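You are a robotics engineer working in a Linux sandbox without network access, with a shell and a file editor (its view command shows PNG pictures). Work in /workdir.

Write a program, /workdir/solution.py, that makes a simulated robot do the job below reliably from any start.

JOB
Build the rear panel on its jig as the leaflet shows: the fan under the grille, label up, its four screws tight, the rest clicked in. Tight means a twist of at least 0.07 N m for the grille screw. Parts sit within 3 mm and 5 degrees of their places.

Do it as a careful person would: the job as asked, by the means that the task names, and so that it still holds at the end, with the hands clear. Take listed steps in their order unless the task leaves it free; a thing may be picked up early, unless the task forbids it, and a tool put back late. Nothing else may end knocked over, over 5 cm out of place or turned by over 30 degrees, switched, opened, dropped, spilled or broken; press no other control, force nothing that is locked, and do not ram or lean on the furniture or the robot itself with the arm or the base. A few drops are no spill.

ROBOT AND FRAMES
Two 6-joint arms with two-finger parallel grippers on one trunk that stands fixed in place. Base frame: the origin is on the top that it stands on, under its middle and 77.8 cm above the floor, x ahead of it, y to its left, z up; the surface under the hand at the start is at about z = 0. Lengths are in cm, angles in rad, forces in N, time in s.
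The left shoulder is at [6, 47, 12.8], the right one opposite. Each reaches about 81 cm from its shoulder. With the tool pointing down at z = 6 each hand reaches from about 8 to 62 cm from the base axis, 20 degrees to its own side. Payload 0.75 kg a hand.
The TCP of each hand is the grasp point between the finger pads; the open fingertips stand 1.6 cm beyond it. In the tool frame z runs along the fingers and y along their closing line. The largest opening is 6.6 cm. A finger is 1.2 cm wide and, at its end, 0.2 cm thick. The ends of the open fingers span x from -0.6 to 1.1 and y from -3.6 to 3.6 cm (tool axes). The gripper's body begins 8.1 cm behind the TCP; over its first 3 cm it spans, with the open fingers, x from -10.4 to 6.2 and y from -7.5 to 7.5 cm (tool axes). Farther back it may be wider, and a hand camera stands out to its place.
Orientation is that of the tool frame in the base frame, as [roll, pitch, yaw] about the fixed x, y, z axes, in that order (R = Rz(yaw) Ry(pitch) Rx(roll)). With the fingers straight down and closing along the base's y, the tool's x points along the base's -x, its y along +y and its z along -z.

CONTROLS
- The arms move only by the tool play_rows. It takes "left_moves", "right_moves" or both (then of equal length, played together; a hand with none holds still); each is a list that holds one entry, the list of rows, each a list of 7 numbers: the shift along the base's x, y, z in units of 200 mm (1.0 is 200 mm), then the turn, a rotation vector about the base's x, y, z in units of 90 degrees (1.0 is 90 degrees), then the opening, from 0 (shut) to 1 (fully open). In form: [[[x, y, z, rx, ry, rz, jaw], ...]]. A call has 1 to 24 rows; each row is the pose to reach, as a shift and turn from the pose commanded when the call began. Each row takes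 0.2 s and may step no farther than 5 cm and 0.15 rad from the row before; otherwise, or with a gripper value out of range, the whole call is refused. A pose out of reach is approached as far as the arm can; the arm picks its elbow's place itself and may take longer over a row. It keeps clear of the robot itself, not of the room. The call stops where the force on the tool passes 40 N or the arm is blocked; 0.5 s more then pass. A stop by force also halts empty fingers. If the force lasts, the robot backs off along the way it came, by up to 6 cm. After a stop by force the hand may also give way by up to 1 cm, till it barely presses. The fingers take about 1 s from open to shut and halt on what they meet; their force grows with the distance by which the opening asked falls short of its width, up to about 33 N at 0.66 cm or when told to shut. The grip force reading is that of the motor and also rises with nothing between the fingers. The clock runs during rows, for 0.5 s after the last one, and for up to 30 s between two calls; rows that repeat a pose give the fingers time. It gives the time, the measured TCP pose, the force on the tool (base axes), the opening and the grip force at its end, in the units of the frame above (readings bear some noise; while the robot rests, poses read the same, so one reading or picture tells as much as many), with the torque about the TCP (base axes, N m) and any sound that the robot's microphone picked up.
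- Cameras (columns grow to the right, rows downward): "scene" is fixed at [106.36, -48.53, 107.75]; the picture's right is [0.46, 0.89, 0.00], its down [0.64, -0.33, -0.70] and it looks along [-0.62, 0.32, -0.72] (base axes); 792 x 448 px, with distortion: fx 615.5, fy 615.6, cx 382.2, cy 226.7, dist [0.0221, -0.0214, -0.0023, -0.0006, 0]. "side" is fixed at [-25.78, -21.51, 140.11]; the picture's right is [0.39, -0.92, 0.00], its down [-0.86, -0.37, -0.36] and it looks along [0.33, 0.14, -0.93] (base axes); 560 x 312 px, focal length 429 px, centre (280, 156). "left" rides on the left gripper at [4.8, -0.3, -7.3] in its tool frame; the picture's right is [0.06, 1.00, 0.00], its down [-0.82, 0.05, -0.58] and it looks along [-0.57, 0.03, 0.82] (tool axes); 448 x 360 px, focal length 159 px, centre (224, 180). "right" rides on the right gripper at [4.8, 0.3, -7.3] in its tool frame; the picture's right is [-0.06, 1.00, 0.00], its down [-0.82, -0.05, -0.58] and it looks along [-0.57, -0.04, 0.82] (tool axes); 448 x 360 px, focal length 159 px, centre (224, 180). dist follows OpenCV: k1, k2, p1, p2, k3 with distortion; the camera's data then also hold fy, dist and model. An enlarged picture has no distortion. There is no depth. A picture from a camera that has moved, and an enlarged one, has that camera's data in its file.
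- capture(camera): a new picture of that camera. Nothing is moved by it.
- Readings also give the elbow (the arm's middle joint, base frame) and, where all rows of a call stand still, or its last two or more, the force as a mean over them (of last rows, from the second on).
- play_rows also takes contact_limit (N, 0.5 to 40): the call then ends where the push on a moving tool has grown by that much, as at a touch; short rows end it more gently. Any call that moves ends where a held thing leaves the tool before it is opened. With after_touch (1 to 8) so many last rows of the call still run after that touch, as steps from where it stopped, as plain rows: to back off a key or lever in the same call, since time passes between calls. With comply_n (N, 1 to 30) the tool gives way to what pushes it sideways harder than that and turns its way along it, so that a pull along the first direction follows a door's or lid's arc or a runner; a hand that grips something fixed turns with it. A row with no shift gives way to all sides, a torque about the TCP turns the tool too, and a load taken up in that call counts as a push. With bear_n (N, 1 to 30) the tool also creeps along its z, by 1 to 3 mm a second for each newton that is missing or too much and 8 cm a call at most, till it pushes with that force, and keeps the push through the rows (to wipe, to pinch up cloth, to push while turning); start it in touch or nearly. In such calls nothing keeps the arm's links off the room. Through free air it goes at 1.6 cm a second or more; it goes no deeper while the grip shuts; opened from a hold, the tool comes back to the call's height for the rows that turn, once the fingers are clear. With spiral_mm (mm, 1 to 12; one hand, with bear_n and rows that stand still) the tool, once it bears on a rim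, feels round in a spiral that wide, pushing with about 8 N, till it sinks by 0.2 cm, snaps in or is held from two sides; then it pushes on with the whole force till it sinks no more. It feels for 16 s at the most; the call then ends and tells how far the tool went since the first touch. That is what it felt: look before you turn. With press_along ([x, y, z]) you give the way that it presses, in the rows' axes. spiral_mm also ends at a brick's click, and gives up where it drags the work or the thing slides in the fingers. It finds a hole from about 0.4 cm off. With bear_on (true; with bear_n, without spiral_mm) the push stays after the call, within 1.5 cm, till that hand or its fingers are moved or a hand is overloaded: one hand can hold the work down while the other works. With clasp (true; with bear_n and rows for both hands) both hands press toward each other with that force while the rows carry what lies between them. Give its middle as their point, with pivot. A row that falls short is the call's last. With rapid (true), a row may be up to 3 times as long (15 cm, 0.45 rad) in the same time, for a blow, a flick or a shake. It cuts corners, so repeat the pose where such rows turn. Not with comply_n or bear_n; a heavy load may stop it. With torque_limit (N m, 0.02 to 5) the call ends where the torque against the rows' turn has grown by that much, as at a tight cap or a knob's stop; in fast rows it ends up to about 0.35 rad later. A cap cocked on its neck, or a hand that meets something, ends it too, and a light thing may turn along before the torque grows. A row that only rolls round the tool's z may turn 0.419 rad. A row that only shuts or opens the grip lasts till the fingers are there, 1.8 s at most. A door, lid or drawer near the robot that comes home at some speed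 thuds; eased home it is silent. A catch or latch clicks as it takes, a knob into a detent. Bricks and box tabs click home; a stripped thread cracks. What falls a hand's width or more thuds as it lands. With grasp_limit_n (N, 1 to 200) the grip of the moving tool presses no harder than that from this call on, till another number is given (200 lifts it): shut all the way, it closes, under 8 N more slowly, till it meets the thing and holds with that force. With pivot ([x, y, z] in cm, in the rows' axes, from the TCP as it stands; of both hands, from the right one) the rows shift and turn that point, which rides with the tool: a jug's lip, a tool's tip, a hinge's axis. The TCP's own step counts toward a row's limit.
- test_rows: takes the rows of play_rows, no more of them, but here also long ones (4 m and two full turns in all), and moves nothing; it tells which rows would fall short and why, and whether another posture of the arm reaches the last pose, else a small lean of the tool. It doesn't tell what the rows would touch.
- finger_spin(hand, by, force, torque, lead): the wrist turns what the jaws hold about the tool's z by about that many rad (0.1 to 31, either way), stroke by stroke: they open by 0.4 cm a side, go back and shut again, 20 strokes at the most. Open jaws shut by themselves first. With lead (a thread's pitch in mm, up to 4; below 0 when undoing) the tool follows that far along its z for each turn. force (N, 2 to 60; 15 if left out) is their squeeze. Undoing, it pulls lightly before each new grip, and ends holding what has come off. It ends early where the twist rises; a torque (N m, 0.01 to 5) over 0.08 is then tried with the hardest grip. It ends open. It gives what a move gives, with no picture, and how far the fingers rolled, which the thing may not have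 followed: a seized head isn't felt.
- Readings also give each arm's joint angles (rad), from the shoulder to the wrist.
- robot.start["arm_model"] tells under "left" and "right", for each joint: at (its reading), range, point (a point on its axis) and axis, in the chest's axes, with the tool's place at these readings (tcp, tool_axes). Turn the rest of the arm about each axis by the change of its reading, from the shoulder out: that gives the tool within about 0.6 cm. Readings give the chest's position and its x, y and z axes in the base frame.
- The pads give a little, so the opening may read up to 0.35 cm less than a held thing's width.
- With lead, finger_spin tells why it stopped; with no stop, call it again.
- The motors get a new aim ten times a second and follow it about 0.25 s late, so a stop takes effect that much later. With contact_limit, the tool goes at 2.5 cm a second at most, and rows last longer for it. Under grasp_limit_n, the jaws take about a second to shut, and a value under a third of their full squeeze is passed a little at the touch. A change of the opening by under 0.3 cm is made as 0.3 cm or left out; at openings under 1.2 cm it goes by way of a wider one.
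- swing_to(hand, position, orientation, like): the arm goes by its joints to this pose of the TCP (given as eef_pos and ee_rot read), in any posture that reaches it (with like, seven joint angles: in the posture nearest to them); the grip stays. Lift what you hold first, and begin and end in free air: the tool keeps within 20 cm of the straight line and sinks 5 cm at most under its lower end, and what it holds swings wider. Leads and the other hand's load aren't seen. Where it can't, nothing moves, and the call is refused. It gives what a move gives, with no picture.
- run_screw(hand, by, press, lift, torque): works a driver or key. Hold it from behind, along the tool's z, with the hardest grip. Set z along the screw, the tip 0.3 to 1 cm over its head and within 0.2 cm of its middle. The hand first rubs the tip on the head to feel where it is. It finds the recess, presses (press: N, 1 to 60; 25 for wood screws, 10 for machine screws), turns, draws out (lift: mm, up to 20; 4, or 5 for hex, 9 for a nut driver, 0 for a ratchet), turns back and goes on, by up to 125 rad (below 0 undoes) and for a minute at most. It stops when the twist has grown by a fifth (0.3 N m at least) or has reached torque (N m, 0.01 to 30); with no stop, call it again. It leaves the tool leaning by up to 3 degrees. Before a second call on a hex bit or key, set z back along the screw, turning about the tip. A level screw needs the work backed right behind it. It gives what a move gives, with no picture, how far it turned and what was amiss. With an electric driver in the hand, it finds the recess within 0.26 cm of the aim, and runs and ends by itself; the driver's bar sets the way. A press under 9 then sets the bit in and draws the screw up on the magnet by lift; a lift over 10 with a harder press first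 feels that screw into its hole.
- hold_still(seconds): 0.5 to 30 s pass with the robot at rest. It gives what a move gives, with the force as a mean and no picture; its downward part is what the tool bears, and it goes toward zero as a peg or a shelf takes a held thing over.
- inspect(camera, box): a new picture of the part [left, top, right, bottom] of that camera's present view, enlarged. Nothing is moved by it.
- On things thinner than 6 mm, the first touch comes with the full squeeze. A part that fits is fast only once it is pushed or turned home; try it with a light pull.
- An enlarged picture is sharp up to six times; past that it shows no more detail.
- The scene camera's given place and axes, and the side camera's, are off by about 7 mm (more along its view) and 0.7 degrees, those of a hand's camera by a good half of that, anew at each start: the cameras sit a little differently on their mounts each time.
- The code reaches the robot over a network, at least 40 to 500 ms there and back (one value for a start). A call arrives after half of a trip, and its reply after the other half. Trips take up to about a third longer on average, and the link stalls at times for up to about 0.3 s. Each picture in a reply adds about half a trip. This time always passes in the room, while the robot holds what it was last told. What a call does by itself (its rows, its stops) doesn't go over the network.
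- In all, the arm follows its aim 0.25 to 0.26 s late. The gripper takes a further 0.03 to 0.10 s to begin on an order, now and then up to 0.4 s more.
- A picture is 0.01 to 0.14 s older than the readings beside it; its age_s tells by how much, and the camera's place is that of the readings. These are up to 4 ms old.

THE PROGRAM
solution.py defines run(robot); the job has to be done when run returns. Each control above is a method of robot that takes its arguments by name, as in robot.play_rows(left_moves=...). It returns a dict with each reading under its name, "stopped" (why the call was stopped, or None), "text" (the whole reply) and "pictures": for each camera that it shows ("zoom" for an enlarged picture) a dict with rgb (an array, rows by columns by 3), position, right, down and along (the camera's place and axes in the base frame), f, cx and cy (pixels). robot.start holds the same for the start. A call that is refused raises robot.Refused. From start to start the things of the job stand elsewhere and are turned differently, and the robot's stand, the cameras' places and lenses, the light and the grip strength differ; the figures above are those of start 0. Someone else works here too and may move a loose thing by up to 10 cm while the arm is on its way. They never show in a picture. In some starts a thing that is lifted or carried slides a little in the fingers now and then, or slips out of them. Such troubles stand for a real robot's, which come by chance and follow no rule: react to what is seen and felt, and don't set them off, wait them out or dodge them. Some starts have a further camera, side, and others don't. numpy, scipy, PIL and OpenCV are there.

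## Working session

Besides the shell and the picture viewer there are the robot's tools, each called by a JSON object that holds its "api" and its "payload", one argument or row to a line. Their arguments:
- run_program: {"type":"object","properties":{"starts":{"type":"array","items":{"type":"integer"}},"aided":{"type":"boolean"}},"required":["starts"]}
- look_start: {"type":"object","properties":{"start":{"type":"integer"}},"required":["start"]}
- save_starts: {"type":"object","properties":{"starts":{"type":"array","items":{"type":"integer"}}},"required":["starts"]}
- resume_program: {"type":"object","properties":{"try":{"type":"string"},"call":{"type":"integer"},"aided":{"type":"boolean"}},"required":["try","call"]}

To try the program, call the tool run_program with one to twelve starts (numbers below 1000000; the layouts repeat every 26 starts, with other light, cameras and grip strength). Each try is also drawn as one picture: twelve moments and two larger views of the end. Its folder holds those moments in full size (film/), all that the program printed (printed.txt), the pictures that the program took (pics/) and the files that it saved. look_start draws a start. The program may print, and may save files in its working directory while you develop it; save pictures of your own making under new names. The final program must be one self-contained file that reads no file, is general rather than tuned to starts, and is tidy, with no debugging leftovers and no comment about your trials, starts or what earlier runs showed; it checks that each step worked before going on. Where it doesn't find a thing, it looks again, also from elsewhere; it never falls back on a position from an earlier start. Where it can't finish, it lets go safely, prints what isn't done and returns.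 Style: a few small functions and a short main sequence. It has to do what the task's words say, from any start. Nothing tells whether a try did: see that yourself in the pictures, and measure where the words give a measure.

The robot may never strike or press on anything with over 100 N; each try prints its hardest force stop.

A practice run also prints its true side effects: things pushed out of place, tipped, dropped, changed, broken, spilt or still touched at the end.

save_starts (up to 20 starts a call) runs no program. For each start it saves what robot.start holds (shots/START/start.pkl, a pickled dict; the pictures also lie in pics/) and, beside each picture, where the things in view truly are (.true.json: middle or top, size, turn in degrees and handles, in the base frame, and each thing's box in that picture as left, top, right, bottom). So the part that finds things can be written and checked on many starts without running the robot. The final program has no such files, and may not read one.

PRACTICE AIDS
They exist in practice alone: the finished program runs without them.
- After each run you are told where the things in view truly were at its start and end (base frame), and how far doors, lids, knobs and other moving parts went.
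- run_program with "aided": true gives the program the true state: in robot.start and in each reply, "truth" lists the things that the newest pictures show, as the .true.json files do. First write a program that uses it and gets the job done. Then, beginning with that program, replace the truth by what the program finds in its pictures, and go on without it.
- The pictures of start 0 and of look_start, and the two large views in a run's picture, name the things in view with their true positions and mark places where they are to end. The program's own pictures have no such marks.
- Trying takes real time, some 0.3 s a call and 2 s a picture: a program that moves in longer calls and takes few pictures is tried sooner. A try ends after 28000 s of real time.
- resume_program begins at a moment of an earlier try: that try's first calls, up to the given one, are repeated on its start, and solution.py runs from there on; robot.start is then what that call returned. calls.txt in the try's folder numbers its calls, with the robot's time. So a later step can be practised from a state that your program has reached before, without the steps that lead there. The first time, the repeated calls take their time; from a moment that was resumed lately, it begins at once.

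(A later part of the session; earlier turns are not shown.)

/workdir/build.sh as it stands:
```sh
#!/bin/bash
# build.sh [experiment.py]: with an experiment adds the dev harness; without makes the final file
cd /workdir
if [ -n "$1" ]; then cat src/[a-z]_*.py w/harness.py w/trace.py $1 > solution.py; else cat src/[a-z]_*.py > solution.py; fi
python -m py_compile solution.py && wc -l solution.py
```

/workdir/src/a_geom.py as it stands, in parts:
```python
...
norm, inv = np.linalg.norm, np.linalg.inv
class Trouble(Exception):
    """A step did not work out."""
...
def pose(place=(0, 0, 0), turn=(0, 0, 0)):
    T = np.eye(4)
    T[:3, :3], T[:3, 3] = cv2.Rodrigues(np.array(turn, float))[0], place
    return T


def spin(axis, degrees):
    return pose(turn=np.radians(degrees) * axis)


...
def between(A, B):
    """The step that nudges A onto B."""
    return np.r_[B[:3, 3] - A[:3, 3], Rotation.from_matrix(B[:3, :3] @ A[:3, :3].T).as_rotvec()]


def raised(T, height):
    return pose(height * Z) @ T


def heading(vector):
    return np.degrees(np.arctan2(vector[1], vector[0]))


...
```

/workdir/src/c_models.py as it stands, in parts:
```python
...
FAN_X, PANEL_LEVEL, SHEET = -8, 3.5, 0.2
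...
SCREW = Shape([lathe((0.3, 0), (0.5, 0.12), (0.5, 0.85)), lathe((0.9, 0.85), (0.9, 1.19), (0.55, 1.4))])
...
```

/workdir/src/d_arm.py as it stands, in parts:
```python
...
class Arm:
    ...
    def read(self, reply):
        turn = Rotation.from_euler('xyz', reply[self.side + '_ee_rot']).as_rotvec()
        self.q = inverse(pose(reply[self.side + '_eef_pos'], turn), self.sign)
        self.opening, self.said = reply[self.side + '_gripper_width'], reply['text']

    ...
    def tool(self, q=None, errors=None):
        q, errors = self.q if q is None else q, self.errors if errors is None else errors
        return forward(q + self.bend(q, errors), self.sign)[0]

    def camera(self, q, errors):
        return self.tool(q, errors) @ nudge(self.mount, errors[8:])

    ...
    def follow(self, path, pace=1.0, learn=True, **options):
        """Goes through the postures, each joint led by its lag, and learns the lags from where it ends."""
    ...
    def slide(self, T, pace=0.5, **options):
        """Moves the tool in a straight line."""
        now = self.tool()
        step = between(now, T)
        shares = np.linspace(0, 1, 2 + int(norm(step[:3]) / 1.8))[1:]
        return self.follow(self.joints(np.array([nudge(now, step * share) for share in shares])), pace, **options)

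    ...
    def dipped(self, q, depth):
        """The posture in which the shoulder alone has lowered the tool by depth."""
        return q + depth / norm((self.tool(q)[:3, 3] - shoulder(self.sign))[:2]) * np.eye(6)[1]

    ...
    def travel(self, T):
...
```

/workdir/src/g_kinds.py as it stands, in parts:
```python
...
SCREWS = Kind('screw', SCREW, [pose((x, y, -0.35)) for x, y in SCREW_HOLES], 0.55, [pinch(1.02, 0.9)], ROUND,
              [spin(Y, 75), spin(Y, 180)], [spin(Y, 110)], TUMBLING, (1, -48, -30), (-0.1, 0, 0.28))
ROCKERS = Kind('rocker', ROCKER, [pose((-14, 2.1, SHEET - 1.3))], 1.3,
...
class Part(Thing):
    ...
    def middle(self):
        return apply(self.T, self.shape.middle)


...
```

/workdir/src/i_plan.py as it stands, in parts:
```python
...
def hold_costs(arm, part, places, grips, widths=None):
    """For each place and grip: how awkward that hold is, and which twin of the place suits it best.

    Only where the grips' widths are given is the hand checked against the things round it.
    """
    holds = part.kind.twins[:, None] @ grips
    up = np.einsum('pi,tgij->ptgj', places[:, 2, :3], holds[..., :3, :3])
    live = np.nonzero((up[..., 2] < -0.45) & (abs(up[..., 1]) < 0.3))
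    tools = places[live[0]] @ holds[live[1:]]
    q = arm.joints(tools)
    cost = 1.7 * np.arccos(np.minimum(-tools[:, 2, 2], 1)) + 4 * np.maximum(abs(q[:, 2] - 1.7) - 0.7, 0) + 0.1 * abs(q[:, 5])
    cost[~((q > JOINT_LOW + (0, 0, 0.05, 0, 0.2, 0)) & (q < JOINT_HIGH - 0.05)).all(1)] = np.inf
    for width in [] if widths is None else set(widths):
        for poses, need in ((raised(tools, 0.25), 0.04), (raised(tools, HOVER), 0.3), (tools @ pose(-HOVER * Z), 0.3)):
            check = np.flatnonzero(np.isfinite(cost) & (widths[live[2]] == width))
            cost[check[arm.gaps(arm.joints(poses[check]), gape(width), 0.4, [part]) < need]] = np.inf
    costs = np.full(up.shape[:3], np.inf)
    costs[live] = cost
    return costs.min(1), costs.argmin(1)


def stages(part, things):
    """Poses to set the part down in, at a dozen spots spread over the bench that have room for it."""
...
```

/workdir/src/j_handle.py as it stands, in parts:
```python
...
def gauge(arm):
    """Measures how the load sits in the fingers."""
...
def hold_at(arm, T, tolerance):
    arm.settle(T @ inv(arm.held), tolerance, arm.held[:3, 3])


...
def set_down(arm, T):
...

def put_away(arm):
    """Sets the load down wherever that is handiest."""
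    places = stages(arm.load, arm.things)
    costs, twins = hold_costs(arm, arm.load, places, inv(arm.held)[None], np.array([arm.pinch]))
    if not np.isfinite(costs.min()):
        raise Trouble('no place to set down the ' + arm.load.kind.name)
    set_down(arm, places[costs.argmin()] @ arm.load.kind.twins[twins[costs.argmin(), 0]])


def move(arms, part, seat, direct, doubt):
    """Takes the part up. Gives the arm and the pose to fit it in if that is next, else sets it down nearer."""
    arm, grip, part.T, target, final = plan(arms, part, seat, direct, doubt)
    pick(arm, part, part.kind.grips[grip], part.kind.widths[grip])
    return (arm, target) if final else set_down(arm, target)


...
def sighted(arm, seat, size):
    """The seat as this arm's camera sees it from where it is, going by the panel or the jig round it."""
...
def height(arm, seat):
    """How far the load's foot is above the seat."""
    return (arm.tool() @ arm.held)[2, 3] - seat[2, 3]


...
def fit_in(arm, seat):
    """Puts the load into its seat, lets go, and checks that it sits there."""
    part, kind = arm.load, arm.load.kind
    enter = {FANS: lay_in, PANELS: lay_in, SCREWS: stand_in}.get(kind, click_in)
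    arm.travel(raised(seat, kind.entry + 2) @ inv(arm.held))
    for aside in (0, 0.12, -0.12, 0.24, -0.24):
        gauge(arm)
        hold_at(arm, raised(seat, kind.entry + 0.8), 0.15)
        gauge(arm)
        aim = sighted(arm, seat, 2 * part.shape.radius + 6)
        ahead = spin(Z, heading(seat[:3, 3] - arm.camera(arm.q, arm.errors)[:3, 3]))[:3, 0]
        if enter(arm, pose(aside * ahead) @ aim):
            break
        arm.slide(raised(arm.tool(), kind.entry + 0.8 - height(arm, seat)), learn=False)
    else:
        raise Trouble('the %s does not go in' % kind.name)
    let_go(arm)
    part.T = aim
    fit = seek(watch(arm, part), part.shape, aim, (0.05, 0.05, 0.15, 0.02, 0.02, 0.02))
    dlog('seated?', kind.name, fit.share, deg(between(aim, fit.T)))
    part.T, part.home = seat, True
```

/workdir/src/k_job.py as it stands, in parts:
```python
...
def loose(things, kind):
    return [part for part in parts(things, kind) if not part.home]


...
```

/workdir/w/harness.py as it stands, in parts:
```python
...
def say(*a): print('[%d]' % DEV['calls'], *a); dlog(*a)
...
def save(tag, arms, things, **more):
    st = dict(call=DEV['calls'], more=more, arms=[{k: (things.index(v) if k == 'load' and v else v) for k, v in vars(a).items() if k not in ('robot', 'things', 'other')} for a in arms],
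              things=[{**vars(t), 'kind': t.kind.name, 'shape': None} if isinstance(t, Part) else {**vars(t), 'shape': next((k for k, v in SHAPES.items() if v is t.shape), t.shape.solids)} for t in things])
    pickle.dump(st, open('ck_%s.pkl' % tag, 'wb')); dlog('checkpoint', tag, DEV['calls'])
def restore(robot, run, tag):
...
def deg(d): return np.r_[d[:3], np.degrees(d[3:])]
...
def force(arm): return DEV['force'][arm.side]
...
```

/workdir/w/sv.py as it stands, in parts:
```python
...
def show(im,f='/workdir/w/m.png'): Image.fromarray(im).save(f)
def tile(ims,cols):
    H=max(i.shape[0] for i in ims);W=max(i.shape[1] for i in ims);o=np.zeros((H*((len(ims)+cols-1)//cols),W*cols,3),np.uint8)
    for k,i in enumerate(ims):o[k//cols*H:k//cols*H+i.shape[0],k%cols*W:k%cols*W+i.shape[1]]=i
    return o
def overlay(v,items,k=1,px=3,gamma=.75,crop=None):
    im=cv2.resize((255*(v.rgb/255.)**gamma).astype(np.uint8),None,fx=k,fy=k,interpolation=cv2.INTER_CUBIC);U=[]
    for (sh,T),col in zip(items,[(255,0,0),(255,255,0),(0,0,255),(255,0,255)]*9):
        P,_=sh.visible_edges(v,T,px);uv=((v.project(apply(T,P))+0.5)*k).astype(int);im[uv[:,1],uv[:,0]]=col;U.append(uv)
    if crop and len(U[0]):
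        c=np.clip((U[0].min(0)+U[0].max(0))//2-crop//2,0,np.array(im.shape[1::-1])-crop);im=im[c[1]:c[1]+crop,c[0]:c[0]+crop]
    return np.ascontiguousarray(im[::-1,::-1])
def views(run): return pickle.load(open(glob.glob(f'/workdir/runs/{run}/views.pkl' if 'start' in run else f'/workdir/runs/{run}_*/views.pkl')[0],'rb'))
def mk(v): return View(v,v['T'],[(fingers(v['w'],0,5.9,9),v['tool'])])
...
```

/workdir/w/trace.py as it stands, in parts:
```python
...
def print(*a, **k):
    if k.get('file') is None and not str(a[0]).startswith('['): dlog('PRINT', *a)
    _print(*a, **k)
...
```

```bash
cd /workdir && python - <<'E'
def sub(p,a,b):
    s=open(p).read(); assert a in s,(p,a); open(p,'w').write(s.replace(a,b))
sub('src/g_kinds.py','(1, -48, -30)','(1, -42, -24)')
sub('src/i_plan.py','''    cost = 1.7 * np.arccos(np.minimum(-tools[:, 2, 2], 1)) + 4 * np.maximum(abs(q[:, 2] - 1.7) - 0.7, 0) + 0.1 * abs(q[:, 5])
''','''    cost = 1.7 * np.arccos(np.minimum(-tools[:, 2, 2], 1)) + 0.1 * abs(q[:, 5])
    cost += 4 * np.maximum(abs(q[:, 2] - 1.7) - 0.7, 0) + 4 * np.maximum(0.8 - q[:, 4], 0)
''')
sub('src/j_handle.py','''def put_away(arm):
    """Sets the load down wherever that is handiest."""
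    places = stages(arm.load, arm.things)
    costs, twins = hold_costs(arm, arm.load, places, inv(arm.held)[None], np.array([arm.pinch]))
    if not np.isfinite(costs.min()):
        raise Trouble('no place to set down the ' + arm.load.kind.name)
    set_down(arm, places[costs.argmin()] @ arm.load.kind.twins[twins[costs.argmin(), 0]])
''','''def handiest(arm, places):
    """Of these poses and their twins, the one in which the load is best put down as it is held."""
    costs, twins = hold_costs(arm, arm.load, places, inv(arm.held)[None], np.array([arm.pinch]))
    if not np.isfinite(costs).any():
        raise Trouble('the %s cannot be put down as it is held' % arm.load.kind.name)
    return places[costs.argmin()] @ arm.load.kind.twins[twins[costs.argmin(), 0]]
''')
sub('src/j_handle.py','''    arm.travel(raised(seat, kind.entry + 2) @ inv(arm.held))
''','''    seat = handiest(arm, seat[None])
    arm.travel(raised(seat, kind.entry + 2) @ inv(arm.held))
''')
sub('src/k_job.py','''                    put_away(arm)''','''                    set_down(arm, handiest(arm, stages(arm.load, things)))''')
E
cat > exp/p3.py <<'E'
def experiment(robot):
    arms, things, jig = restore(robot, '055_start0', 'pa0')
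    seat = raised(jig.T, PANEL_LEVEL) @ SCREWS.seats[0]; part = min(loose(things, SCREWS), key=lambda p: norm(p.middle()[:2] - (14, -20))); r = None
    while not r: r = move(arms, part, seat, True, 0)
    arm, seat = r; seat = handiest(arm, seat[None]); arm.travel(raised(seat, 2.5) @ inv(arm.held)); gauge(arm); hold_at(arm, raised(seat, 1.3), .15); gauge(arm)
    say(arm.side, arm.q, 'lean', np.degrees(np.arccos(-arm.tool()[2, 2]))); save('h', arms, things, seat=seat)
    F = spin(Z, heading(seat[:3, 3] - arm.camera(arm.q, arm.errors)[:3, 3]))
    for off in ((0, 0), (.06, 0), (-.06, 0), (0, .06), (0, -.06), (.12, 0), (-.12, 0), (0, 0)):
        aim = sighted(arm, seat, 7); rel = lambda: (deg(between(aim, arm.tool() @ arm.held)).reshape(2, 3) @ F[:3, :3]).ravel()[:5].round(2)
        hold_at(arm, pose(F[:3, :3] @ (*off, .7)) @ aim, .04); out = [rel()[:3]]
        for d in (.7, .6):
            arm.follow([arm.dipped(arm.q, d)], learn=False); gauge(arm); out.append(rel())
            if height(arm, aim) < .1: break
        say(off, *out, force(arm))
        arm.slide(raised(arm.tool(), 1.3 - height(arm, aim)), learn=False); gauge(arm)
E
./build.sh exp/p3.py
```

```text
1561 solution.py
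```

{"api": "resume_program", "payload": {
  "try": "055_start0",
  "call": 284,
  "aided": true
}}

```text
start 0: the program ran to its end; ended at 809 s after 129 calls; force stops 0; side effects: rp screw2 is still touched; picture: runs/057_start0/film.png
truly, at the start (base frame, cm): exhaust fan middle [15.1, -4.4, 1.3], turned -85.0 degrees; rear panel middle [40.4, 1.8, 0.8], turned -90.0 degrees; grille screw middle [32.8, -8.6, 0.7], turned 41.0 degrees; grille screw middle [26.7, -5.8, 1.4], turned -34.0 degrees; grille screw middle [36.3, -19.0, 0.4], turned 0.0 degrees; power inlet middle [33.5, 45.3, 1.3], turned 176.0 degrees; snap-in rocker middle [25.5, 34.8, 0.8], turned -49.0 degrees; port blank middle [33.0, 25.5, 0.9], turned -155.0 degrees; grommet middle [22.8, -46.9, 0.7], turned 113.0 degrees; grommet middle [14.6, -30.0, 0.7], turned 161.0 degrees; slot blank middle [49.0, 23.5, 0.9], turned -67.0 degrees; slot blank middle [40.6, 37.5, 0.9], turned 177.0 degrees; slot blank middle [21.9, 27.4, 0.9], turned -115.0 degrees; slot blank middle [17.6, 15.4, 0.9], turned -177.0 degrees; cross screwdriver middle [34.5, -28.6, 10.1], turned -90.0 degrees; rear panel leaflet middle [59.3, -2.6, 13.3], turned -89.0 degrees
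truly, at the end (base frame, cm): exhaust fan middle [25.8, 6.0, 2.3], turned -90.0 degrees; rear panel middle [25.8, -2.0, 4.3], turned -90.0 degrees; grille screw middle [23.3, 8.1, 5.4], turned -67.0 degrees; grille screw middle [36.3, -19.0, 0.4], turned 0.0 degrees; power inlet middle [33.5, 45.3, 1.3], turned 176.0 degrees; snap-in rocker middle [25.5, 34.8, 0.8], turned -49.0 degrees; port blank middle [33.0, 25.5, 0.9], turned -155.0 degrees; grommet middle [22.8, -46.9, 0.7], turned 113.0 degrees; grommet middle [14.6, -30.0, 0.7], turned 161.0 degrees; slot blank middle [49.0, 23.5, 0.9], turned -67.0 degrees; slot blank middle [40.6, 37.5, 0.9], turned 177.0 degrees; slot blank middle [21.9, 27.4, 0.9], turned -115.0 degrees; slot blank middle [17.6, 15.4, 0.9], turned -177.0 degrees; exhaust fan rotor middle [25.8, 6.0, 2.2], turned to 0.0 degrees (shut 0.0, open 360.0); rear panel leaflet middle [59.3, -2.6, 13.3], turned -89.0 degrees; cross screwdriver middle [34.5, -28.6, 10.1], turned -90.0 degrees
truly, parts that move: way bar (green end pushed in: it drives in; red: o slides from -5 (shut) to 5 (open) mm: 5 at the start, 5 to 5 on the way, 5 at the end; exhaust fan rotor turns from 0 (shut) to 360 (open) degrees: 0 at the start, 0 to 0 on the way, 0 at the end
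[303] right [ 1.07  0.58  1.39  0.72  0.88 -1.23] lean 38.453538748916685
[318] (0, 0) [ 0.   -0.13  0.75] [ 0.03 -0.1   0.49  0.9  -1.65] [ 0.07 -0.02  0.29  1.03 -2.61] [-2.5, -2.9, 3.7]
[329] (0.06, 0) [ 0.05 -0.01  0.67] [ 0.01  0.    0.5  -0.16  0.84] [ 0.03  0.01  0.51 -0.04  0.77] [-2.0, -5.4, 6.6]
[340] (-0.06, 0) [-0.03 -0.02  0.69] [ 0.03  0.02  0.47 -0.22  0.47] [0.14 0.06 0.31 0.08 0.37] [-4.1, -7.2, 3.7]
[351] (0, 0.06) [0.01 0.06 0.72] [-0.    0.08  0.5   0.6   0.62] [0.03 0.06 0.5  0.76 0.66] [-2.1, -5.7, 6.0]
[360] (0, -0.06) [ 0.01 -0.06  0.69] [-0.02 -0.06  0.49  0.51  1.03] [-0.01 -0.08  0.49  0.32  1.07] [-2.8, -8.7, 5.8]
[377] (0.12, 0) [0.09 0.1  0.73] [ 0.13  0.13  0.43 -0.01  0.51] [ 0.11  0.1   0.31 -0.26  0.77] [-2.6, -6.2, 3.3]
[394] (-0.12, 0) [-0.14  0.04  0.75] [-0.18  0.09  0.48  0.17  0.15] [-0.18  0.1   0.48  0.36  0.17] [-0.4, -1.4, 7.1]
[411] (0, 0) [-0.05 -0.04  0.66] [-0.05 -0.05  0.46 -0.22 -0.14] [-0.03 -0.05  0.46 -0.1   0.07] [-4.5, -9.4, 5.2]
real 122 s, 413 calls
```

```bash
cd /workdir && cat exp/e11.py exp/e12.py | cut -c1-260; tail -22 runs/036_start0/printed.txt | cut -c1-250; for r in 037 038 039 040; do echo $r; head -c 900 runs/${r}_start0/printed.txt; done
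```

```text
def experiment(robot):
    arms, things, jig = restore(robot, '022', 'd0'); L, R = arms; arm = R; DEV['calls'] = 240
    arm.read(robot.start); arm.aim = forward(arm.q + np.array([0, -.015, 0, 0, 0, 0]), 1)[0]
    def rep(tag): say(tag, deg(between(A0, forward(arm.q, 1)[0])), [t for t in arm.said.split('\n') if not t.startswith(('left_', 'right_', 'chest', 'time', 'pictures'))])
    def goto(T, pace=1., **k):
        a, b = inverse(arm.aim, 1), inverse(T, 1); arm.play(arm.steps([a, b, b], pace), **k)
    A0 = arm.aim.copy(); rep('start')
    for z in (1, 2, 3, 3, 3, 5, 8, 8): goto(raised(A0, z), .5); rep(z)
    arm.read(robot.hold_still(seconds=2)); rep('hold')
    for z in (8, 9, 8): goto(raised(A0, z), .5); rep(z)
    arm.resync(); rep('sync')
    for z in (8, 9, 10, 9, 8): goto(raised(A0, z), .5); rep(z)
def experiment(robot):
    things = robot_things() + unknown_things(); arms = wake(robot, things); rng = np.random.default_rng(int(robot.start['left_eef_pos'][0] * 100)); LOG = []
    play = Arm.play
    def logged(s, aims, **k):
        q0, a0 = s.q, inverse(s.aim, s.sign); r = play(s, aims, **k); d = DEV['last']
        LOG.append(dict(side=s.side, q0=q0, a0=a0, aims=np.array(aims), q=s.q, ok=r, F=d[s.side + '_ft_force'], M=d[s.side + '_moment'], j=d[s.side + '_joint angles'], tag=DEV['tag'])); return r
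    Arm.play = logged
    for arm in arms:
        k = 0
        while k < 9:
            T = pose((rng.uniform(10, 40), -arm.sign * rng.uniform(-8, 25), 9)) @ spin(Z, rng.uniform(0, 360)) @ spin(Y, rng.choice([0, 0, 35, -35])) @ DOWN
            q = arm.joints(np.array([T, raised(T, 3)]))
            if arm.gaps(q, OPEN, .5).min() < 1 or q[:, 4].min() < .55 or q[:, 2].min() < .7 or norm(T[:2, 3]) < 20: continue
            k += 1; arm.resync(); arm.lag = USUAL_LAG
            DEV['tag'] = 'travel'; arm.travel(raised(T, 3))
            for z, pace in ((1.5, .5), (.7, .2), (.3, .1), (0, .1), (2, .5), (.5, .2)): DEV['tag'] = 'slide'; arm.slide(raised(T, z), pace, learn=False)
            DEV['tag'] = 'small'
            for _ in range(6): arm.follow([arm.q + rng.normal(size=6) * .005 * (rng.random(6) < .6)], learn=False)
            DEV['tag'] = 'raw'
            for _ in range(3): arm.play([inverse(arm.aim, arm.sign) + rng.normal(size=6) * .015] * 2)
        park(arm)
    pickle.dump(LOG, open('log.pkl', 'wb'))
[271] left delta [-0.02  0.02 -0.01]
[273] right delta [ 0.01 -0.02  0.03]
[281] [0.07 0.17 0.14 0.48 0.02 0.05]
[293] [-0.11  0.21  0.14 -1.01  7.5  -0.61] 0.78
[293] [-0.24  0.68 -0.7 ] [ 1.05  0.56  1.54  0.99  0.74 -1.53]
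[297] local [-0.1  -0.   -0.04  0.15  0.16  0.09]
[306] [ 0.02 -0.    0.45 -0.06 -0.02 -0.12]
checkpoint h 307
[308] 0.05 [-0.04 -0.04  0.13  0.06  0.1  -0.09] [1.1, -1.3, 3.3]
[310] -0.25 [-0.02  0.12 -0.08  0.12  0.28 -0.09] [-5.0, -7.0, 2.0]
[312] -0.6 [-0.06  0.22 -0.35  0.41  0.17  0.06] [0.9, 2.5, 6.6]
checkpoint i 313
[317] [([23.3, 8.5, 3.8], -57.0, 0), ([36.3, -19.0, 0.4], -42.0, 75), ([34.5, -28.6, 10.1], -90.0, 1)]
checkpoint j 319
real 28 s, 319 calls
037
[319] [ 1.13  0.34  1.69  0.02  1.15 -0.06]
[321] [ 0.02  0.05  0.    0.02 -0.04 -0.03]
[332] [-0.01 -0.01 -0.04 -0.53 -0.35 -0.07]
checkpoint k 333
[334] fingers rolled: 6.301 | strokes: 4 613.3 [ -0.04   0.06  -0.21  -0.64  -0.65 -48.39] 1.5 [0.18, 0.0, 0.0]
[335] ([32.8, -8.6, 0.7], 41.0, 180)
[336] fingers rolled: 6.301 | strokes: 4 641.0 [ -0.05  -0.07  -0.28  -0.84  -0.94 -48.28] 1.48 [0.24, 0.09, 0.02]
[337] ([32.8, -8.6, 0.7], 41.0, 180)
[338] fingers rolled: 6.301 | strokes: 5 678.5 [  -0.05   -0.03   -0.35   -0.46   -1.1  -113.21] 1.48 [0.24, 0.09, -0.02]
[339] ([32.8, -8.6, 0.7], 41.0, 180)
[340] fingers rolled: 6.301 | strokes: 3 704.8 [  -0.08   -0.04   -0.35   -0.63   -1.09 -112.34] 1.5 [0.26, 0.09, -0.01]
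[341] ([32.8, -8.6, 0.7], 41.0, 180)
real 92 s, 341 calls
038
[334] fingers rolled: 0.698 | strokes: 1 | stopped: the grip shut on nothing 762.0 [-1.07 -0.17  0.5 ] 2.91 [0.12, 0.13, -0.06]
[335] [([23.3, 8.5, 3.5], -129.0, 0)]
[336] fingers rolled: 0.0 | strokes: 0 | stopped: the jaws are shut, and hold nothing 765.0 [-1.08 -0.17  0.5 ] 2.91 [0.21, 0.12, -0.11]
[337] [([23.3, 8.5, 3.5], -129.0, 0)]
[338] fingers rolled: 0.0 | strokes: 0 | stopped: the jaws are shut, and hold nothing 767.9 [-1.08 -0.17  0.5 ] 2.91 [0.18, 0.14, -0.09]
[339] [([23.3, 8.5, 3.5], -129.0, 0)]
real 136 s, 339 calls
039
[334] back q6 -2.684 lag -0.016 M -0.01 w 1.99 [-0.02 -0.01  0.21] 
[340] settled q6 -2.687 lag -0.002 M -0.02 w 1.99 [ 0.   -0.03  0.12] 
[341] [([23.3, 8.5, 3.8], -57.0)]
[342] grip q6 -2.690 lag 0.003 M 0.0 w 0.78 [-0.01  0.01  0.12] 
[343] rolled q6 2.686 lag 0.014 M 0.04 w 0.78 [-0.06  0.03  0.08] 
[344] [([23.3, 8.5, 3.7], -5.0)]
[346] back q6 -2.688 lag -0.012 M 0.0 w 1.67 [-0.1   0.03  0.07] 
[354] settled q6 -2.692 lag -0.002 M 0.01 w 1.67 [-0.03  0.01  0.05] 
[355] [([23.3, 8.5, 3.7], -5.0)]
[356] grip q6 -2.694 lag 0.003 M 0.03 w 0.8 [-0.06  0.05  0.08] 
[357] rolled q6 2.688 lag 0.012 M 0.03 w 0.8 [-0.08  0.01  0.07] 
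[358] [([23.3, 8.5, 3.7], 46.0)]
[360] back q6 -2.690 lag -0.010 M 0.03 w 1.69 [-0.15  0.15  0.12] 
[365] settled q6 -2.683 lag 0.001 M 0.02 w 1.69 [-0.03  0.02  0.14] 
[366] [([23.3, 8.5, 3.7], 46.0)]
[367] grip q6 -2.685 lag 0.003 M 0.02 w 0.8 [ 0.   -0.01  0.040
[382] q6 -2.407 lag 0.007 M 0.01 0.78 [-0.03  0.06  0.05]  [135.0]
[384] q6 -2.160 lag 0.010 M 0.02 0.78 [-0.02  0.05  0.05]  [121.0]
[386] q6 -1.904 lag 0.004 M 0.05 0.78 [-0.01  0.05  0.05]  [106.0]
[388] q6 -1.660 lag 0.010 M 0.06 0.78 [-0.01  0.05  0.05]  [92.0]
[390] q6 -1.408 lag 0.008 M -0.01 0.78 [0.   0.03 0.05]  [78.0]
[392] q6 -1.156 lag 0.006 M 0.01 0.78 [0.   0.02 0.05]  [63.0]
[394] q6 -0.904 lag 0.004 M 0.02 0.78 [0.03 0.05 0.07]  [49.0]
[396] q6 -0.655 lag 0.005 M 0.02 0.78 [0.03 0.05 0.07]  [35.0]
[398] q6 -0.406 lag 0.006 M -0.01 0.78 [0.02 0.04 0.07]  [20.0]
[400] q6 -0.157 lag 0.007 M -0.01 0.78 [0.01 0.02 0.07]  [6.0]
[402] q6 0.094 lag 0.006 M 0.07 0.78 [0.   0.01 0.07]  [-8.0]
[404] q6 0.345 lag 0.005 M 0.07 0.78 [-0.02  0.    0.07]  [-22.0]
[406] q6 0.599 lag 0.001 M -0.03 0.78 [-0.06 -0.01  0.08]  [-37.0]
[408] q6 0.846 lag 0.004 M 0.05 0.78 [-0.06 -0.02  0.08]  
```

```bash
cd /workdir && python - <<'E'
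import json,glob
for f in glob.glob('shots/0/pics/*scene.true.json'):
    d=json.load(open(f))
    for t in (d if isinstance(d,list) else d.get('things',d)):
        if 'screw' in t['name'] and 'driver' not in t['name']: print(t); break
E
cat > w/t.py <<'E'
exec(open('/workdir/w/sv.py').read())
V=views('057_start0'); Fs=pickle.load(open('/workdir/runs/057_start0/fits.pkl','rb')); ims=[]
for f in Fs:
    v=V[f['view']]
    if f['shape']=='screw' and v['call'] in (303,320,329,340): 
        print(v['call'],f['share'],v['f']); ims.append(overlay(mk(v),[(SCREW,f['T'])],4,1.,crop=680))
show(tile(ims,3))
E
python w/t.py
```

```text
{'name': 'grille screw', 'centre': [32.8, -8.6, 0.7], 'size': [0.9, 0.9, 1.4], 'yaw': 41.0, 'tilt': 180, 'foot_top_z': [0.0, 1.4]}
303 0.65257525 949.4
320 0.71205306 949.4
329 0.7559077 949.4
340 0.70366544 949.4
```

```bash
cd /workdir && wc -l src/*.py w/harness.py w/trace.py && cat build.sh
```

```text
  109 src/a_geom.py
  204 src/b_vision.py
   61 src/c_models.py
  262 src/d_arm.py
  116 src/e_calib.py
   25 src/f_room.py
   69 src/g_kinds.py
  200 src/h_find.py
   86 src/i_plan.py
  159 src/j_handle.py
   96 src/k_job.py
  115 w/harness.py
   44 w/trace.py
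 1546 total
#!/bin/bash
# build.sh [experiment.py]: with an experiment adds the dev harness; without makes the final file
cd /workdir
if [ -n "$1" ]; then cat src/[a-z]_*.py w/harness.py w/trace.py $1 > solution.py; else cat src/[a-z]_*.py > solution.py; fi
python -m py_compile solution.py && wc -l solution.py
```

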